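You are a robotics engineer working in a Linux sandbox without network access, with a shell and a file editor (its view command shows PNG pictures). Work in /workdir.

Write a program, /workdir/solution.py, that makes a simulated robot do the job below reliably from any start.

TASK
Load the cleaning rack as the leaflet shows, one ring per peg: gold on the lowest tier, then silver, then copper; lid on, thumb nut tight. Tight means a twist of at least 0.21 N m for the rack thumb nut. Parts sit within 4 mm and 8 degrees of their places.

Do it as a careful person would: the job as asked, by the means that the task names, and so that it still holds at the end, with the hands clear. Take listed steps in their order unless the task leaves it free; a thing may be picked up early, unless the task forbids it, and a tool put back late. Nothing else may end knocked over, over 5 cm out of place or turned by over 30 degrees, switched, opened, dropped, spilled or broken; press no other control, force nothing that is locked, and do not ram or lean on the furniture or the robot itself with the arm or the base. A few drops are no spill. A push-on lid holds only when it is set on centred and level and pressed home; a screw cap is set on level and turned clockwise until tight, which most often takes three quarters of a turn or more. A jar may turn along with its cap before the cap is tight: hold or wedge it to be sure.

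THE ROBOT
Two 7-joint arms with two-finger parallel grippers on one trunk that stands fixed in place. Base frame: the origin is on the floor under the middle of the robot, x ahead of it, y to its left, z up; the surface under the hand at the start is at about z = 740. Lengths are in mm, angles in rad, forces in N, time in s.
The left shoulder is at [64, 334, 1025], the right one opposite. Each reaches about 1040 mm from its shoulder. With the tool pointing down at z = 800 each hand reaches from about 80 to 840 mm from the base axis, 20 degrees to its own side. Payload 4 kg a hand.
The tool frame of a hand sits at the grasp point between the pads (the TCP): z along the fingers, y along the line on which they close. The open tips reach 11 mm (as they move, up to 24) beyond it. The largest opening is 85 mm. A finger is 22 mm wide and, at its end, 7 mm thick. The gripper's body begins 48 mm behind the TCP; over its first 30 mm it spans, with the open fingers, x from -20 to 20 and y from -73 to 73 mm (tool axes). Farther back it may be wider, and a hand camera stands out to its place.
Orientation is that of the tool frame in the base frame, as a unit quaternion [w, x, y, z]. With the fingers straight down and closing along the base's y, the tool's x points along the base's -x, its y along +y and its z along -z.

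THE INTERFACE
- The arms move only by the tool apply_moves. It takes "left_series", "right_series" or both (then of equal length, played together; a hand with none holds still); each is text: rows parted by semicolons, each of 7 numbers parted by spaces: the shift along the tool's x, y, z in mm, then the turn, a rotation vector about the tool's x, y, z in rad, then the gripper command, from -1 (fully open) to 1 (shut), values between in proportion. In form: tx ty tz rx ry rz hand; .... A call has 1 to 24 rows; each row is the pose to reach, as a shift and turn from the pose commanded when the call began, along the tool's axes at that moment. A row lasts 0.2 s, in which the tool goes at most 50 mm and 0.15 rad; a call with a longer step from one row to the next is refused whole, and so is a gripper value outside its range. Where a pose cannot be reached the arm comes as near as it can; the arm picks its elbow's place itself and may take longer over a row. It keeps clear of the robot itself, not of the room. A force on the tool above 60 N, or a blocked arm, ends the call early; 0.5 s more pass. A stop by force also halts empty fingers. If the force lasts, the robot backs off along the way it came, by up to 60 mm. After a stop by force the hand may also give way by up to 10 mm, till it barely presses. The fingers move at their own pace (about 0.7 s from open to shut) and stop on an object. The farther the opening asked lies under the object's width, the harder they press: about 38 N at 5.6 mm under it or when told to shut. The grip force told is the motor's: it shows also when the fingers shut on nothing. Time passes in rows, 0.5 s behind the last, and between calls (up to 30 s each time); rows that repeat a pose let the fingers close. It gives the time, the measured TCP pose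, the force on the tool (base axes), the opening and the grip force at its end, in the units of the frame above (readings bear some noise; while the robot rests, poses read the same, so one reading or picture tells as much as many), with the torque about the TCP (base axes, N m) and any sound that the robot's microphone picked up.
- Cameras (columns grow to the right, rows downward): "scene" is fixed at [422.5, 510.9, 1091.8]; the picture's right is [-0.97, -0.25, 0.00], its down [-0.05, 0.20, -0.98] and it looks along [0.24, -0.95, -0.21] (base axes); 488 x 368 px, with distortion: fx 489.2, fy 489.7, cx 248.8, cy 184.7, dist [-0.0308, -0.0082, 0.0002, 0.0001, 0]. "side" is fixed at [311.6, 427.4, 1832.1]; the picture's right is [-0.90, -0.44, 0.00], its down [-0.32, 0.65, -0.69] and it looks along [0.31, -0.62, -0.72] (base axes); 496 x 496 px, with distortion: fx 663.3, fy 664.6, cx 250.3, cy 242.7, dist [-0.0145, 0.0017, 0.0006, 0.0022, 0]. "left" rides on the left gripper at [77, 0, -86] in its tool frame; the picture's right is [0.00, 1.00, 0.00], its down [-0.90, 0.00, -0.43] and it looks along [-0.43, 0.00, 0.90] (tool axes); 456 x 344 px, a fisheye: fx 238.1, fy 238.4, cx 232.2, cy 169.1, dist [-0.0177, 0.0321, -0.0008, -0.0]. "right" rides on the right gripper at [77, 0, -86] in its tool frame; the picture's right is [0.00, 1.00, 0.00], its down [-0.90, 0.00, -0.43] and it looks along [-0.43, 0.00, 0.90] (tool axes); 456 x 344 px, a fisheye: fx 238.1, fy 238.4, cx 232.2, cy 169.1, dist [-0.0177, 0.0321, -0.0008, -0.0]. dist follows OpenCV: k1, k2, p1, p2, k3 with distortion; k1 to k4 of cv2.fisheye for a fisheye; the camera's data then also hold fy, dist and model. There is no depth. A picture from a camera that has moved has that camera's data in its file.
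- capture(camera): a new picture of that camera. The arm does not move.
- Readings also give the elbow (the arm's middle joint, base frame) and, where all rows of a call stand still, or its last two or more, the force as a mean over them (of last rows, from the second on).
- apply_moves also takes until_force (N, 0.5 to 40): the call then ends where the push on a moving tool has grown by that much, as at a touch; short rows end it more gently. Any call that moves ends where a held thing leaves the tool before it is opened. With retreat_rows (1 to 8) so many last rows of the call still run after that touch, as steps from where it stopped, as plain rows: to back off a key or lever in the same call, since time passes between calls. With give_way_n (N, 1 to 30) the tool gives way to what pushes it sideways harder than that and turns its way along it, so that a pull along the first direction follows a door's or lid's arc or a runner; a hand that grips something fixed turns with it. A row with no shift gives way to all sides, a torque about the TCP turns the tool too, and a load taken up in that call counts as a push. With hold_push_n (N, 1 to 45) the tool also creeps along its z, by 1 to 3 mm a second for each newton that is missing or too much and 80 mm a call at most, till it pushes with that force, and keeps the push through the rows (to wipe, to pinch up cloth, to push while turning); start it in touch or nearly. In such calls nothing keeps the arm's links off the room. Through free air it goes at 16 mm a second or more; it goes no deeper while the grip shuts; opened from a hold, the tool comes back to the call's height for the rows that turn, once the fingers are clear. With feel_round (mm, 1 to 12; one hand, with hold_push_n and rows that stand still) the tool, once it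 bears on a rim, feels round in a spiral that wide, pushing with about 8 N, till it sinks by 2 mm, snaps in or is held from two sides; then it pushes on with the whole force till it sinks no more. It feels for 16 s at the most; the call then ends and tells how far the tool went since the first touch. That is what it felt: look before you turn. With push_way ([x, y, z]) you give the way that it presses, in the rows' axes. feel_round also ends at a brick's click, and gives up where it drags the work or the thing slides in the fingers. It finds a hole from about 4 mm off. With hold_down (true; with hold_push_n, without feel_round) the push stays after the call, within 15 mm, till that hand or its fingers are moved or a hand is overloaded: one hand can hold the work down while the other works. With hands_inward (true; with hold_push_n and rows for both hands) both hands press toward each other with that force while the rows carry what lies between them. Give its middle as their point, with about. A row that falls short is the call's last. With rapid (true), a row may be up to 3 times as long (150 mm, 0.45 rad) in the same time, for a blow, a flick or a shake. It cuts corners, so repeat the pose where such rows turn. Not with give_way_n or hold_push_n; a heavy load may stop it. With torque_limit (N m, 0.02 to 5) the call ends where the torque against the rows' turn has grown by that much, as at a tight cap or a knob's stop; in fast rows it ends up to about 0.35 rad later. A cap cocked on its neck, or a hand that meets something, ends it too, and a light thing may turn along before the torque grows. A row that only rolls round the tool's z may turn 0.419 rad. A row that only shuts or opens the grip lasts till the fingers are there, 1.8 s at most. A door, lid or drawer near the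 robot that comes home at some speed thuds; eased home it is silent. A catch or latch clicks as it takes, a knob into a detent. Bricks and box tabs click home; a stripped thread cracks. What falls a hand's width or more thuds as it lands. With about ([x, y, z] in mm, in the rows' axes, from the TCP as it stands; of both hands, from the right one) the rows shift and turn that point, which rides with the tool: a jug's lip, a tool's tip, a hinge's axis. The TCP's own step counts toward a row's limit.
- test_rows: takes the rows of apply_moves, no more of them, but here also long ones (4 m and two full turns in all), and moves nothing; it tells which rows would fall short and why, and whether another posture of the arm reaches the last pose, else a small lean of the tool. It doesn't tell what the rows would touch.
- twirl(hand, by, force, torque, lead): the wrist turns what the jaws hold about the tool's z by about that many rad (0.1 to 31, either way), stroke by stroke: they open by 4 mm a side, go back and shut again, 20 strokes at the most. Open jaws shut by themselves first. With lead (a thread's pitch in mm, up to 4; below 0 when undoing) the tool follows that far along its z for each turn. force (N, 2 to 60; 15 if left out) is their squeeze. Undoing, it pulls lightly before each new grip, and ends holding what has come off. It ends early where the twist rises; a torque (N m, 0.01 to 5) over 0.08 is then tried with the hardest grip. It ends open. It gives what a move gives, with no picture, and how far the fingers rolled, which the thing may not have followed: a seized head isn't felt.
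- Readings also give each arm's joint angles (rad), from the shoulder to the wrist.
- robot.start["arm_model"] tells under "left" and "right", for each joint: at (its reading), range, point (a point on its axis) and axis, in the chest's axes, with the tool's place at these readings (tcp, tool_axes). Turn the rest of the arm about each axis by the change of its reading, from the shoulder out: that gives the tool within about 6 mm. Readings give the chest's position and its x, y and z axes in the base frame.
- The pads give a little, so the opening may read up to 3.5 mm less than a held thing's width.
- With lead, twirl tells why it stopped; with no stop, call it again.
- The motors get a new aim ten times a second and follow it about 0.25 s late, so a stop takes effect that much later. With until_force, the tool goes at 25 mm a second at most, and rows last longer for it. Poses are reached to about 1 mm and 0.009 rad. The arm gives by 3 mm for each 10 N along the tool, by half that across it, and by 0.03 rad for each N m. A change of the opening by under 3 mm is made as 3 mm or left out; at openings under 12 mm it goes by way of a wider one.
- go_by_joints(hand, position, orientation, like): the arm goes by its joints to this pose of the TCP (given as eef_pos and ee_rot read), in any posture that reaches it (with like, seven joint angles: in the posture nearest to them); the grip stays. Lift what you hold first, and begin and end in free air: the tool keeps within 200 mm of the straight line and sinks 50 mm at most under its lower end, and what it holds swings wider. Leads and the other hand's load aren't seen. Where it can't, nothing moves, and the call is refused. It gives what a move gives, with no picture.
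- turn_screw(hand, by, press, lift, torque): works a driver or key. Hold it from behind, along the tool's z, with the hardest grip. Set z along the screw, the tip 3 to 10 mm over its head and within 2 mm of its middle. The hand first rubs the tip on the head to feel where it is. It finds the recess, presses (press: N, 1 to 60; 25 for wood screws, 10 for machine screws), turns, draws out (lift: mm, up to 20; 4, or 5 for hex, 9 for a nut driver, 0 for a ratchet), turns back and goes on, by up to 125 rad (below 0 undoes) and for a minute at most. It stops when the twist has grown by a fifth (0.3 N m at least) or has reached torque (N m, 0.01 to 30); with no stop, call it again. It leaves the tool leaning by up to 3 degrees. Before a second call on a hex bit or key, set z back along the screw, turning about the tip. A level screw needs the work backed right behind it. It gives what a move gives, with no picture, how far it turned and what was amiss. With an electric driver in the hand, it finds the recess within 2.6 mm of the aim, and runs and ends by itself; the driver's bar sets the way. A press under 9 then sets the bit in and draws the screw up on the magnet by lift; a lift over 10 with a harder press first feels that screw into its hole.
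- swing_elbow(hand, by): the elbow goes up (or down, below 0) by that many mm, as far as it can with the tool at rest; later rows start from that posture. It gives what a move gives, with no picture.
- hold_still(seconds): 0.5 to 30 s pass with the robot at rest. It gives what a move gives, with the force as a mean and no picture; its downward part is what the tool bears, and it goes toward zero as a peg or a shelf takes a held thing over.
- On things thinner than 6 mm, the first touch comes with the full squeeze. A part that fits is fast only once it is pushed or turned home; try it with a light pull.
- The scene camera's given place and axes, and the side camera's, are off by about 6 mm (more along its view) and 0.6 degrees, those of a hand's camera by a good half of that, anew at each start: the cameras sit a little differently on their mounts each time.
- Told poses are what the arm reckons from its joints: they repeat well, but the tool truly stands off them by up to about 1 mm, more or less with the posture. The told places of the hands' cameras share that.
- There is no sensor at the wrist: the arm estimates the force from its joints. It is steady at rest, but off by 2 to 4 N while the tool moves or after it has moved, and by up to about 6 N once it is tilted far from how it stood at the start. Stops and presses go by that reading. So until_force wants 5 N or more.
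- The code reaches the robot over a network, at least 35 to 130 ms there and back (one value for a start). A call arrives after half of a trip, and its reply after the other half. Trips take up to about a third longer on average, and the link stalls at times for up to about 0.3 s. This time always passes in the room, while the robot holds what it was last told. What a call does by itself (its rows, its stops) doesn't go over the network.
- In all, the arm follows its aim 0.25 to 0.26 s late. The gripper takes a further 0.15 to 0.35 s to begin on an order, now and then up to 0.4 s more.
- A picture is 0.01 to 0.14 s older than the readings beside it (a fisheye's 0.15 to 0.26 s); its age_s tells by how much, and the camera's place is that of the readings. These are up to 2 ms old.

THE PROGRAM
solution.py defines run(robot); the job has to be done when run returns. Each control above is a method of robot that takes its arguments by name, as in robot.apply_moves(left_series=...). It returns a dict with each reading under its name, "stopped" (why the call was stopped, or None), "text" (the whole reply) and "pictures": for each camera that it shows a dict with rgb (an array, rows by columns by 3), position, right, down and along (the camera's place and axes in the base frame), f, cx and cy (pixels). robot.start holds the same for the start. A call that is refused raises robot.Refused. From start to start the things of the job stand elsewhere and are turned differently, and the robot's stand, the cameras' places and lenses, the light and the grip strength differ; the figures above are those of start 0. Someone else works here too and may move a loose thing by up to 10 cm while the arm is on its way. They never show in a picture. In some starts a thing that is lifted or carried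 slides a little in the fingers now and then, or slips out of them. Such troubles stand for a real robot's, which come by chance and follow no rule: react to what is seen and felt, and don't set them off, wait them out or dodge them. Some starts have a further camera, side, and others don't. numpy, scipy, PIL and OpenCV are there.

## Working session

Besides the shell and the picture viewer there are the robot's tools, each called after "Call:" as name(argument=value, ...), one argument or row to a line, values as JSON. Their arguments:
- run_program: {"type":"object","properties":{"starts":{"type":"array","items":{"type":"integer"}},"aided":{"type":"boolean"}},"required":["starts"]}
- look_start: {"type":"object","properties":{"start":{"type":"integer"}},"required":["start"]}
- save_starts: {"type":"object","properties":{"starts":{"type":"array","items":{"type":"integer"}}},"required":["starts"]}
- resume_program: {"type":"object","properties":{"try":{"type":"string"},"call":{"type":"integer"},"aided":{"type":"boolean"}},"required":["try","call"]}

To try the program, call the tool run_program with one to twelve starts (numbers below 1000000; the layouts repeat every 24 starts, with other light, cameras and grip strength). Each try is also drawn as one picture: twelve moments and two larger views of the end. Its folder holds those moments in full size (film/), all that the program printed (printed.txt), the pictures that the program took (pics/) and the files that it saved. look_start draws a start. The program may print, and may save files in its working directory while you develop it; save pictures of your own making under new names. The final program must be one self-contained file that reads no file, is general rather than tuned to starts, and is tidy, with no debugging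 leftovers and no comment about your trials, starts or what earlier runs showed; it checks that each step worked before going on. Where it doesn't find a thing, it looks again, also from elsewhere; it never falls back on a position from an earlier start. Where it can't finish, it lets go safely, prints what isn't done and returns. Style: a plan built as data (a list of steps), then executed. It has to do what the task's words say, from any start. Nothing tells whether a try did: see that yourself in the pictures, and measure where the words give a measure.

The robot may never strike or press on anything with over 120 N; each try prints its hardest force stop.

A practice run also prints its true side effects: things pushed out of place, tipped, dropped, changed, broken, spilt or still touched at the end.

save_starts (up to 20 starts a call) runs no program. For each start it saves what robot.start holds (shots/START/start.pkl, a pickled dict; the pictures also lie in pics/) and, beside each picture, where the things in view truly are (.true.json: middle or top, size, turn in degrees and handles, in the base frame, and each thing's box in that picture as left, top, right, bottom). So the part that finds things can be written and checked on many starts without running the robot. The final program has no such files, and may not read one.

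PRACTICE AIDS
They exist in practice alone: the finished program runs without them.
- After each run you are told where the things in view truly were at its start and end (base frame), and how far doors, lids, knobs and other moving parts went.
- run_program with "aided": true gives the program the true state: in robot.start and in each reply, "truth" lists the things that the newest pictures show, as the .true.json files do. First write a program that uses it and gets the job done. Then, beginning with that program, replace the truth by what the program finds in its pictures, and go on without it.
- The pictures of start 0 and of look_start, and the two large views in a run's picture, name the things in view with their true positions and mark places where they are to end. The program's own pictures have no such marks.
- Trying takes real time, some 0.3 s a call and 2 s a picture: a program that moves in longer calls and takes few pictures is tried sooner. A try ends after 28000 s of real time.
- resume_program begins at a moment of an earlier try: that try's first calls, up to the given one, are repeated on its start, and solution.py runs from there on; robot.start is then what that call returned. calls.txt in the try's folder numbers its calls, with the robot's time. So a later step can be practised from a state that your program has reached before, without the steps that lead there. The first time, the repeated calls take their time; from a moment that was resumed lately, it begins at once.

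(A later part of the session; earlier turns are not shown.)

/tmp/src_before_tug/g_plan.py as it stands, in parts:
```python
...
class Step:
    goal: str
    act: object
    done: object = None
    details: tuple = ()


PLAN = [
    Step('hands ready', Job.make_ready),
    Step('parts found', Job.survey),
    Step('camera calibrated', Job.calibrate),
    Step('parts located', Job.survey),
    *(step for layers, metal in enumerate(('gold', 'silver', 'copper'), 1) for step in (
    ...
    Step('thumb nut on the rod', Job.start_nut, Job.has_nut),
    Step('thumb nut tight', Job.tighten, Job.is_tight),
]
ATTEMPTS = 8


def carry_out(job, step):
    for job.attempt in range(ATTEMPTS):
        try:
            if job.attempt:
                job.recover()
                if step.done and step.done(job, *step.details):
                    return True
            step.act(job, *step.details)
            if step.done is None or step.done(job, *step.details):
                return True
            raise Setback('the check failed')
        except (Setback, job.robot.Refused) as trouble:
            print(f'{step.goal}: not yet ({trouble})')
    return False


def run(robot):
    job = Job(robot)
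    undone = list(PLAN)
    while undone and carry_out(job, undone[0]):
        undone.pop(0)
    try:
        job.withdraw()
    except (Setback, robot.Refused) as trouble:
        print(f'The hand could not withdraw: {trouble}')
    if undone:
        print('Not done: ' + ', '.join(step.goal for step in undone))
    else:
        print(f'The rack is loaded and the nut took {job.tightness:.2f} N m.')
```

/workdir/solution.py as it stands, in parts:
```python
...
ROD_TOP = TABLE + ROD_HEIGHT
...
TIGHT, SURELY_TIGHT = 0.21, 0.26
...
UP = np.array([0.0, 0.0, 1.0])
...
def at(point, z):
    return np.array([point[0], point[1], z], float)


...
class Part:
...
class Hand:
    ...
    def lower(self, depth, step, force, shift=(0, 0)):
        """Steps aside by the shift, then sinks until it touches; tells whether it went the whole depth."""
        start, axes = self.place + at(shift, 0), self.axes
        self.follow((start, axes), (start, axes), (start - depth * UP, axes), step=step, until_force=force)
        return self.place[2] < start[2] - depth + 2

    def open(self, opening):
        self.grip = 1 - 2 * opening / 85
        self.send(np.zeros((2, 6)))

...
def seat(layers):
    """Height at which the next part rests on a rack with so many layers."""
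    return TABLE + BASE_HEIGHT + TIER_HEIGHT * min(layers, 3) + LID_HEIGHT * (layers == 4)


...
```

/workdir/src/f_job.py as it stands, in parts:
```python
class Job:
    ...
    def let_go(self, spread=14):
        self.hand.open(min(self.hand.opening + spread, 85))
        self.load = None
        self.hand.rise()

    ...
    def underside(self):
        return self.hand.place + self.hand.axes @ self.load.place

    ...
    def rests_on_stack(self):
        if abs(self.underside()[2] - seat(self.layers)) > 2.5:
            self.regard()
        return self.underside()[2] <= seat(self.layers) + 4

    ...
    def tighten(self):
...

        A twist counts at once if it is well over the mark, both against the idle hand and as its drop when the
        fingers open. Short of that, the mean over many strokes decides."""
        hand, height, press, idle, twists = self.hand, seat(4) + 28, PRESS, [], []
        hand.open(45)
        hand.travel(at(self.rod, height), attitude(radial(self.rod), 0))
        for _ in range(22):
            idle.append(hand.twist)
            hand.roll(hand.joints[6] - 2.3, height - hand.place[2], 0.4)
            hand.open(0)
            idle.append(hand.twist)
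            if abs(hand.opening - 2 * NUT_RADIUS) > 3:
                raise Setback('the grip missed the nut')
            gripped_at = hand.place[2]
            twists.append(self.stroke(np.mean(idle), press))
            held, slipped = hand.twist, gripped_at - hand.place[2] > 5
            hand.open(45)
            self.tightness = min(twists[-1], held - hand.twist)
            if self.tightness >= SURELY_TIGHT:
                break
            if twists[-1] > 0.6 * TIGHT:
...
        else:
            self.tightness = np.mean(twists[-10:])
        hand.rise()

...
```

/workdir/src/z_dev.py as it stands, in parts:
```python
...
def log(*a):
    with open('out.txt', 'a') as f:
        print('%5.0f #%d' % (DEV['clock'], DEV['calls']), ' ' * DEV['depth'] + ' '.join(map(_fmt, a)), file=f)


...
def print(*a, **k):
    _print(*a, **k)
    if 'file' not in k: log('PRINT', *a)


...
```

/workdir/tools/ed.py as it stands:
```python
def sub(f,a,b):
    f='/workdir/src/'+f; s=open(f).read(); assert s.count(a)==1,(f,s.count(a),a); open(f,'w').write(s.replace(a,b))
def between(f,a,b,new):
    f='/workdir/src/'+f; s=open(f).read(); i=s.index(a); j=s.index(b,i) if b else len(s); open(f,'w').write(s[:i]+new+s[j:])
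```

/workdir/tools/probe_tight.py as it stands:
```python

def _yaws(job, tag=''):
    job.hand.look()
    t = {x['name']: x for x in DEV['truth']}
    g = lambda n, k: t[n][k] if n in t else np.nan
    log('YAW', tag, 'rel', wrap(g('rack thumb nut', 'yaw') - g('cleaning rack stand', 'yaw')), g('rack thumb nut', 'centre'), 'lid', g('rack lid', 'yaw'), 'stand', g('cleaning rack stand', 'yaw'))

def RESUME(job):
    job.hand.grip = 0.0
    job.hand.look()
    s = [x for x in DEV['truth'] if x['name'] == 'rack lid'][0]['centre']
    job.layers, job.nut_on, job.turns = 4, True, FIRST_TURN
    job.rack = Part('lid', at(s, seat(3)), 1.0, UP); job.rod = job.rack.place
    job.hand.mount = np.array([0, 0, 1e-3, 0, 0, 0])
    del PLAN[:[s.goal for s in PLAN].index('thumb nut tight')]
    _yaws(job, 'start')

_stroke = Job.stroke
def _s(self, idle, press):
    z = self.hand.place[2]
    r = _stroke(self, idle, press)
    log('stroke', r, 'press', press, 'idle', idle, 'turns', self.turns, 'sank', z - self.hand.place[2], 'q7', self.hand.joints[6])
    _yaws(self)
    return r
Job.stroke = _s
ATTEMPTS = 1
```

```bash
cd /workdir && cp versions_final_b.py solution.py; cut -c1-200 runs/072_start429511/out.txt | tail -n +17; cut -c1-200 runs/073_start216003/out.txt | tail -n +15;  cut -c1-200 runs/066_start216003/out.txt | tail -n +15
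```

```text
  836 #73  stroke 0.01 press 8.00 idle 0.03 turns 5.93 sank 1.80 q7 -2.32
  836 #74  YAW  rel 27.00 (678.00, -357.00, 871.00) lid 24.00 stand -102.00
  867 #105  stroke 0.20 press 8.00 idle 0.04 turns 6.23 sank 7.10 q7 0.10
  867 #106  YAW  rel -28.00 (678.00, -357.00, 871.00) lid 23.00 stand -102.00
  883 #122  stroke 0.21 press 8.00 idle 0.04 turns 6.40 sank 7.10 q7 1.14
  883 #123  YAW  rel -29.00 (678.00, -357.00, 871.00) lid 22.00 stand -103.00
  898 #138  stroke 0.15 press 8.00 idle 0.04 turns 6.57 sank 7.00 q7 1.24
  898 #139  YAW  rel -31.00 (678.00, -357.00, 871.00) lid 22.00 stand -103.00
  921 #164  stroke 0.15 press 8.00 idle 0.04 turns 6.75 sank 8.00 q7 1.17
  921 #165  YAW  rel -33.00 (678.00, -357.00, 871.00) lid 21.00 stand -103.00
  945 #191  stroke 0.19 press 8.00 idle 0.04 turns 6.94 sank 7.60 q7 1.10
  945 #192  YAW  rel -34.00 (678.00, -357.00, 871.00) lid 21.00 stand -104.00
  959 #205  stroke 0.18 press 8.00 idle 0.04 turns 7.14 sank 7.70 q7 1.05
  959 #206  YAW  rel -35.00 (678.00, -357.00, 871.00) lid 20.00 stand -105.00
  979 #228  stroke 0.09 press 8.00 idle 0.04 turns 7.32 sank 7.80 q7 1.13
  979 #229  YAW  rel -37.00 (678.00, -357.00, 871.00) lid 19.00 stand -105.00
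  995 #245  stroke 0.20 press 8.00 idle 0.04 turns 7.50 sank 7.20 q7 1.21
  995 #246  YAW  rel -37.00 (678.00, -358.00, 871.00) lid 17.00 stand -107.00
 1016 #269  stroke 0.21 press 8.00 idle 0.04 turns 7.67 sank 7.10 q7 1.21
 1016 #270  YAW  rel -39.00 (678.00, -358.00, 871.00) lid 17.00 stand -107.00
 1033 #287  stroke 0.20 press 8.00 idle 0.04 turns 7.85 sank 7.20 q7 1.18
 1033 #288  YAW  rel -39.00 (678.00, -358.00, 871.00) lid 16.00 stand -108.00
 1052 #307  stroke 0.20 press 8.00 idle 0.04 turns 8.00 sank 7.20 q7 1.36
 1052 #308  YAW  rel -40.00 (678.00, -358.00, 871.00) lid 16.00 stand -108.00
 1069 #326  stroke 0.24 press 8.00 idle 0.03 turns 8.18 sank 7.50 q7 1.13
 1069 #327  YAW  rel -41.00 (678.00, -358.00, 871.00) lid 16.00 stand -108.00
 1082 #339  stroke 0.07 press 8.00 idle 0.04 turns 8.40 sank 7.60 q7 0.97
 1082 #340  YAW  rel -40.00 (678.00, -358.00, 871.00) lid 15.00 stand -109.00
 1100 #358  stroke 0.23 press 8.00 idle 0.03 turns 8.56 sank 7.50 q7 1.26
 1100 #359  YAW  rel -41.00 (678.00, -358.00, 871.00) lid 15.00 stand -109.00
 1104 #362 tighten turns 8.56 tightness 0.18
 1109 #366 inspect L 4 lid[ 684.6 -356.5  845. ] 0.72 h3.6 t44 e[6.6 1.5 0. ] rod [-0.5 -0.1] e [6.1 1.4] free 0 nut True
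 1109 #366 PRINT thumb nut tight: not yet (the check failed)
 1111 #368 PRINT Not done: thumb nut tight
 1111 #368 END looks 26 cpu 1.82
  840 #52  stroke 0.01 press 8.00 idle 0.03 turns 5.24 sank 1.10 q7 -2.28
  840 #53  YAW  rel -122.00 (726.00, -349.00, 872.00) lid -95.00 stand -81.00
  867 #75  stroke 0.04 press 8.00 idle 0.03 turns 5.98 sank 1.20 q7 -2.35
  867 #76  YAW  rel -30.00 (726.00, -349.00, 871.00) lid -96.00 stand -81.00
  904 #115  stroke 0.29 press 8.00 idle 0.03 turns 6.26 sank 7.00 q7 0.30
  904 #116  YAW  rel -66.00 (726.00, -349.00, 871.00) lid -97.00 stand -82.00
  908 #119 tighten turns 6.26 tightness 0.27
  910 #121 inspect L 4 lid[ 726.3 -352.7  845. ] 0.74 h3.4 t53 e[ 0.3 -3.7  0. ] rod [ 0.3 -0.3] e [ 0.6 -3.9] free 0 nut True
  913 #123 PRINT The rack is loaded and the nut took 0.27 N m.
  913 #123 END looks 12 cpu 0.69
  840 #52  stroke 0.02 idle 0.02 turns 5.23 z 884.10 q7 -2.28
  840 #53  YAW  nut 159.00 (726.00, -350.00, 872.00) lid -95.00 stand -81.00
  866 #74  stroke 0.01 idle 0.02 turns 5.95 z 883.30 q7 -2.22
  866 #75  YAW  nut -99.00 (726.00, -350.00, 871.00) lid -96.00 stand -81.00
  905 #116  stroke 0.35 idle 0.01 turns 6.24 z 877.70 q7 0.26
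  905 #117  YAW  nut -147.00 (726.00, -350.00, 871.00) lid -97.00 stand -82.00
  909 #120 tighten turns 6.24 tightness 0.27
  911 #122 inspect L 4 lid[ 726.  -353.1  845. ] 0.76 h3.7 t53 e[ 1.  -3.1  0. ] rod [0.6 0.1] e [ 0.6 -3. ] free 0 nut True
  914 #124 PRINT The rack is loaded and the nut took 0.27 N m.
  914 #124 END looks 12 cpu 0.67
```

```bash
cd /workdir && python3 - <<'EOF'
exec(open('/workdir/tools/ed.py').read())
sub('f_job.py', '''            self.tightness = min(twists[-1], held - hand.twist)
            if self.tightness >= SURELY_TIGHT:
                break
''', '''            twist = min(twists[-1], held - hand.twist)
            if twist >= SURELY_TIGHT:
                break
''')
sub('f_job.py', '''            self.tightness = np.mean(twists[-10:])
''', '''            twist = np.mean(twists[-8:])
        self.tightness = twist
''')
sub('f_job.py', "for _ in range(22):", "for _ in range(18):")
sub('g_plan.py', "    details: tuple = ()\n", "    details: tuple = ()\n    attempts: int = 8\n")
sub('g_plan.py', "Job.tighten, Job.is_tight),\n]\nATTEMPTS = 8\n", "Job.tighten, Job.is_tight, attempts=4),\n]\n")
sub('g_plan.py', "range(ATTEMPTS)", "range(step.attempts)")
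between('g_plan.py', "    if undone:\n        print(", None, '''    print('Not done: ' + ', '.join(step.goal for step in undone) if undone else 'The rack is loaded.')
    print(f'The thumb nut took a twist of {job.tightness:.2f} N m.')
''')
EOF
cat > tools/probe_rod.py <<'EOF'

def _state(job, tag):
    r = job.robot._r.capture(camera='scene')
    log(tag, [(t['name'], t['foot_top_z'][0], t['centre'][:2], t['yaw'], t['tilt']) for t in r['truth'] if 'rack stand' in t['name'] or 'peg tier' in t['name']])
    return r['truth']

def _probe(job):
    hand = job.hand; hand.grip = 1.0
    T = _state(job, 'before')
    held = max((t for t in T if 'peg tier' in t['name']), key=lambda t: t['centre'][2])
    job.layers = 1; job.rack = Part('tier', at(held['centre'], seat(0)), 1.0, UP); job.rod = job.rack.place
    job.load = Part('tier', hand.axes.T @ (at(held['centre'], held['foot_top_z'][0]) - hand.place), 1.0, UP)
    rest = seat(1)
    for misses in range(1, 4):
        log('underside', job.underside()[2], 'feel' if job.underside()[2] > ROD_TOP - 6 else '')
        for goal, step in ((max(ROD_TOP - 18, rest - 4), 1.2), (rest - 4, 5)):
            height = job.underside()[2]
            if height > max(rest + 4, goal + 2) and not hand.lower(height - goal, step, 7):
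                break
        if job.rests_on_stack(): break
    job.let_go(16)
    _state(job, 'after')
PLAN[:] = [Step('probe', _probe, attempts=1)]
Job.withdraw = lambda self: None
EOF
sed -i 's/^ATTEMPTS = 1$/PLAN[:] = [replace(s, attempts=1) for s in PLAN]/' tools/probe_tight.py
python3 tools/build.py && cat tools/probe_rod.py >> solution.py
```

```text
dev 1313 lines
```

Call:
resume_program(
  try="064_start209062",
  call=179,
  aided=true,
)

```text
start 209062: the program ran to its end; ended at 338 s after 6 calls; force stops 0; side effects: none; picture: runs/074_start209062/film.png
truly, at the start (base frame, mm): cleaning rack stand middle [771.0, -348.0, 807.0], turned 54.0 degrees; peg tier middle [554.0, -510.0, 756.0], turned -104.0 degrees; plain gold ring middle [640.0, -128.0, 760.0], turned -90.0 degrees; plain gold ring middle [695.0, -232.0, 760.0], turned -90.0 degrees; plain gold ring middle [749.0, -181.0, 760.0], turned -86.0 degrees; peg tier middle [681.0, -508.0, 756.0], turned -80.0 degrees; plain silver ring middle [640.0, -180.0, 760.0], turned -90.0 degrees; plain silver ring middle [695.0, -127.0, 760.0], turned -85.0 degrees; plain silver ring middle [750.0, -232.0, 760.0], turned -90.0 degrees; peg tier middle [813.0, -520.0, 756.0], turned -35.0 degrees; plain copper ring middle [640.0, -232.0, 760.0], turned -90.0 degrees; plain copper ring middle [695.0, -181.0, 760.0], turned -87.0 degrees; plain copper ring middle [750.0, -128.0, 760.0], turned -90.0 degrees; rack lid middle [585.0, -378.0, 749.0], turned 150.0 degrees; rack thumb nut middle [532.0, -201.0, 749.0], turned -17.0 degrees; transformer cover middle [565.0, -670.0, 766.0], turned -90.0 degrees
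truly, at the end (base frame, mm): cleaning rack stand middle [770.0, -347.0, 807.0], turned 54.0 degrees; peg tier middle [566.0, -577.0, 756.0], turned -102.0 degrees; plain gold ring middle [754.0, -373.0, 759.0], turned -79.0 degrees; plain gold ring middle [754.0, -319.0, 759.0], turned -150.0 degrees; plain gold ring middle [802.0, -346.0, 759.0], turned 92.0 degrees; peg tier middle [770.0, -347.0, 798.0], turned -32.0 degrees; plain silver ring middle [640.0, -180.0, 760.0], turned -90.0 degrees; plain silver ring middle [695.0, -127.0, 760.0], turned -85.0 degrees; plain silver ring middle [750.0, -232.0, 760.0], turned -90.0 degrees; peg tier middle [770.0, -346.0, 767.0], turned -151.0 degrees; plain copper ring middle [640.0, -232.0, 760.0], turned -90.0 degrees; plain copper ring middle [695.0, -181.0, 760.0], turned -87.0 degrees; plain copper ring middle [750.0, -128.0, 760.0], turned -90.0 degrees; rack lid middle [585.0, -378.0, 749.0], turned 150.0 degrees; rack thumb nut middle [532.0, -201.0, 749.0], turned -17.0 degrees; rack leaflet middle [989.0, -345.0, 873.0], turned -90.0 degrees
The rack is loaded.
The thumb nut took a twist of 0.00 N m.
```

```bash
cd /workdir && cp versions_final_b.py solution.py; cut -c1-330 runs/074_start209062/out.txt; cut -c1-260 runs/074_start209062/moves.txt
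```

```text
    0 #0 == probe
    0 #0 before ((cleaning rack stand, 740.00, (770.00, -347.00), 54.00, 0), (peg tier, 740.00, (566.00, -577.00), -102.00, 0), (peg tier, 860.00, (770.00, -347.00), -32.00, 0), (peg tier, 752.00, (770.00, -346.00), -151.00, 0))
    0 #0 underside 860.00 
  331 #1 lower  4.00 True z 891.60
  335 #2 lower  73.56 False z 821.90
  338 #4 after ((cleaning rack stand, 740.00, (770.00, -347.00), 54.00, 0), (peg tier, 740.00, (566.00, -577.00), -102.00, 0), (peg tier, 783.00, (770.00, -347.00), -32.00, 0), (peg tier, 752.00, (770.00, -346.00), -151.00, 0))
  338 #4 PRINT The rack is loaded.
  338 #4 PRINT The thumb nut took a twist of 0.00 N m.
  338 #4 END looks 0 cpu 0.03
 330.9 #1 None n 6 [ 761.7 -349.2  891.6] h 19 l 40 q [ -5  42   7  89 -63  23  80] f [-5.8 -0.2  4. ] mz -0.09 w 16.0 42.4 {'until_force': 7}  
 335.2 #2 None n 17 [ 761.6 -349.4  821.9] h 19 l 40 q [-12  49  -6  91 -76  14  99] f [-5.1 -0.8  4.7] mz -0.05 w 16.0 43.0 {'until_force': 7} stopped in row 17 (right hand): the force on the tool changed by as much as was asked; the commanded pose now lies o
 336.6 #3 None n 2 [ 762.9 -349.4  821.9] h 19 l 40 q [-12  49  -5  91 -76  14  98] f [-3.   0.4  3. ] mz -0.31 w 32.0 0.1   
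 338.2 #4 None n 5 [ 762.8 -349.6  945.4] h 19 l 40 q [ -1  38  13  87 -56  30  71] f [-2.6  0.3  2.4] mz -0.25 w 31.6 0.0   
```

```bash
cd /workdir && python3 tools/build.py final && cp solution.py versions_final_c.py && diff versions_final_b.py solution.py; python3 -m pyflakes solution.py 2>/dev/null; awk 'length>130' solution.py | wc -l
python3 - <<'EOF'
import random,glob,re
used={int(re.search(r'start(\d+)',d).group(1)) for d in glob.glob('/workdir/runs/*start*')}
random.seed(7712)
L=list(range(24)); random.shuffle(L); out=[]
for l in L:
    while True:
        n=random.randrange(5000,41000)*24+l
        if n not in used: break
    out.append(n)
print(out[:12]); print(out[12:])
EOF
```

```text
final 1141 lines
910c910
<             if misses:
---
>             if misses and self.underside()[2] > ROD_TOP - 6:  # farther down, feeling round would only drag the rack
1037c1037
<     def stroke(self, idle):
---
>     def stroke(self, idle, press):
1040c1040
<         hand.send(np.zeros((4, 6)), hold_push_n=PRESS)
---
>         hand.send(np.zeros((4, 6)), hold_push_n=press)
1044c1044
<             hand.roll(angle, hold_push_n=PRESS)
---
>             hand.roll(angle, hold_push_n=press)
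1052c1052
<         """Screws the nut down in strokes, pressing on it so that the rack does not turn along.
---
>         """Screws the nut down in strokes, pressing on it, and harder if the rack turns along before the fingers slip.
1054,1055c1054,1056
<         The twist is taken twice: against the idle hand, and as its drop when the fingers open."""
<         hand, height, idle = self.hand, seat(4) + 28, []
---
>         A twist counts at once if it is well over the mark, both against the idle hand and as its drop when the
>         fingers open. Short of that, the mean over many strokes decides."""
>         hand, height, press, idle, twists = self.hand, seat(4) + 28, PRESS, [], []
1058c1059
<         for _ in range(14):
---
>         for _ in range(18):
1065c1066,1068
<             twist, held = self.stroke(np.mean(idle)), hand.twist
---
>             gripped_at = hand.place[2]
>             twists.append(self.stroke(np.mean(idle), press))
>             held, slipped = hand.twist, gripped_at - hand.place[2] > 5
1067,1068c1070,1071
<             self.tightness = max(self.tightness, min(twist, held - hand.twist))
<             if self.tightness >= SURELY_TIGHT:
---
>             twist = min(twists[-1], held - hand.twist)
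>             if twist >= SURELY_TIGHT:
1069a1073,1077
>             if twists[-1] > 0.6 * TIGHT:
>                 press = float(np.clip(press + (-1 if slipped else 1), PRESS, 1.5 * PRESS))
>         else:
>             twist = np.mean(twists[-8:])
>         self.tightness = twist
1073c1081
<         return self.has_nut() and self.tightness >= (TIGHT if self.attempt > 1 else SURELY_TIGHT)
---
>         return self.has_nut() and self.tightness >= TIGHT
1087a1096
>     attempts: int = 8
1102c1111
<     Step('thumb nut tight', Job.tighten, Job.is_tight),
---
>     Step('thumb nut tight', Job.tighten, Job.is_tight, attempts=4),
1104d1112
< ATTEMPTS = 8
1108c1116
<     for job.attempt in range(ATTEMPTS):
---
>     for job.attempt in range(step.attempts):
1132,1135c1140,1141
<     if undone:
<         print('Not done: ' + ', '.join(step.goal for step in undone))
<     else:
<         print(f'The rack is loaded and the nut took {job.tightness:.2f} N m.')
---
>     print('Not done: ' + ', '.join(step.goal for step in undone) if undone else 'The rack is loaded.')
>     print(f'The thumb nut took a twist of {job.tightness:.2f} N m.')
0
[778988, 965670, 541483, 648838, 546626, 937186, 358041, 328952, 709073, 197115, 307781, 514141]
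[629028, 180759, 939381, 170514, 949960, 266809, 255827, 451391, 929846, 432696, 546055, 339412]
```

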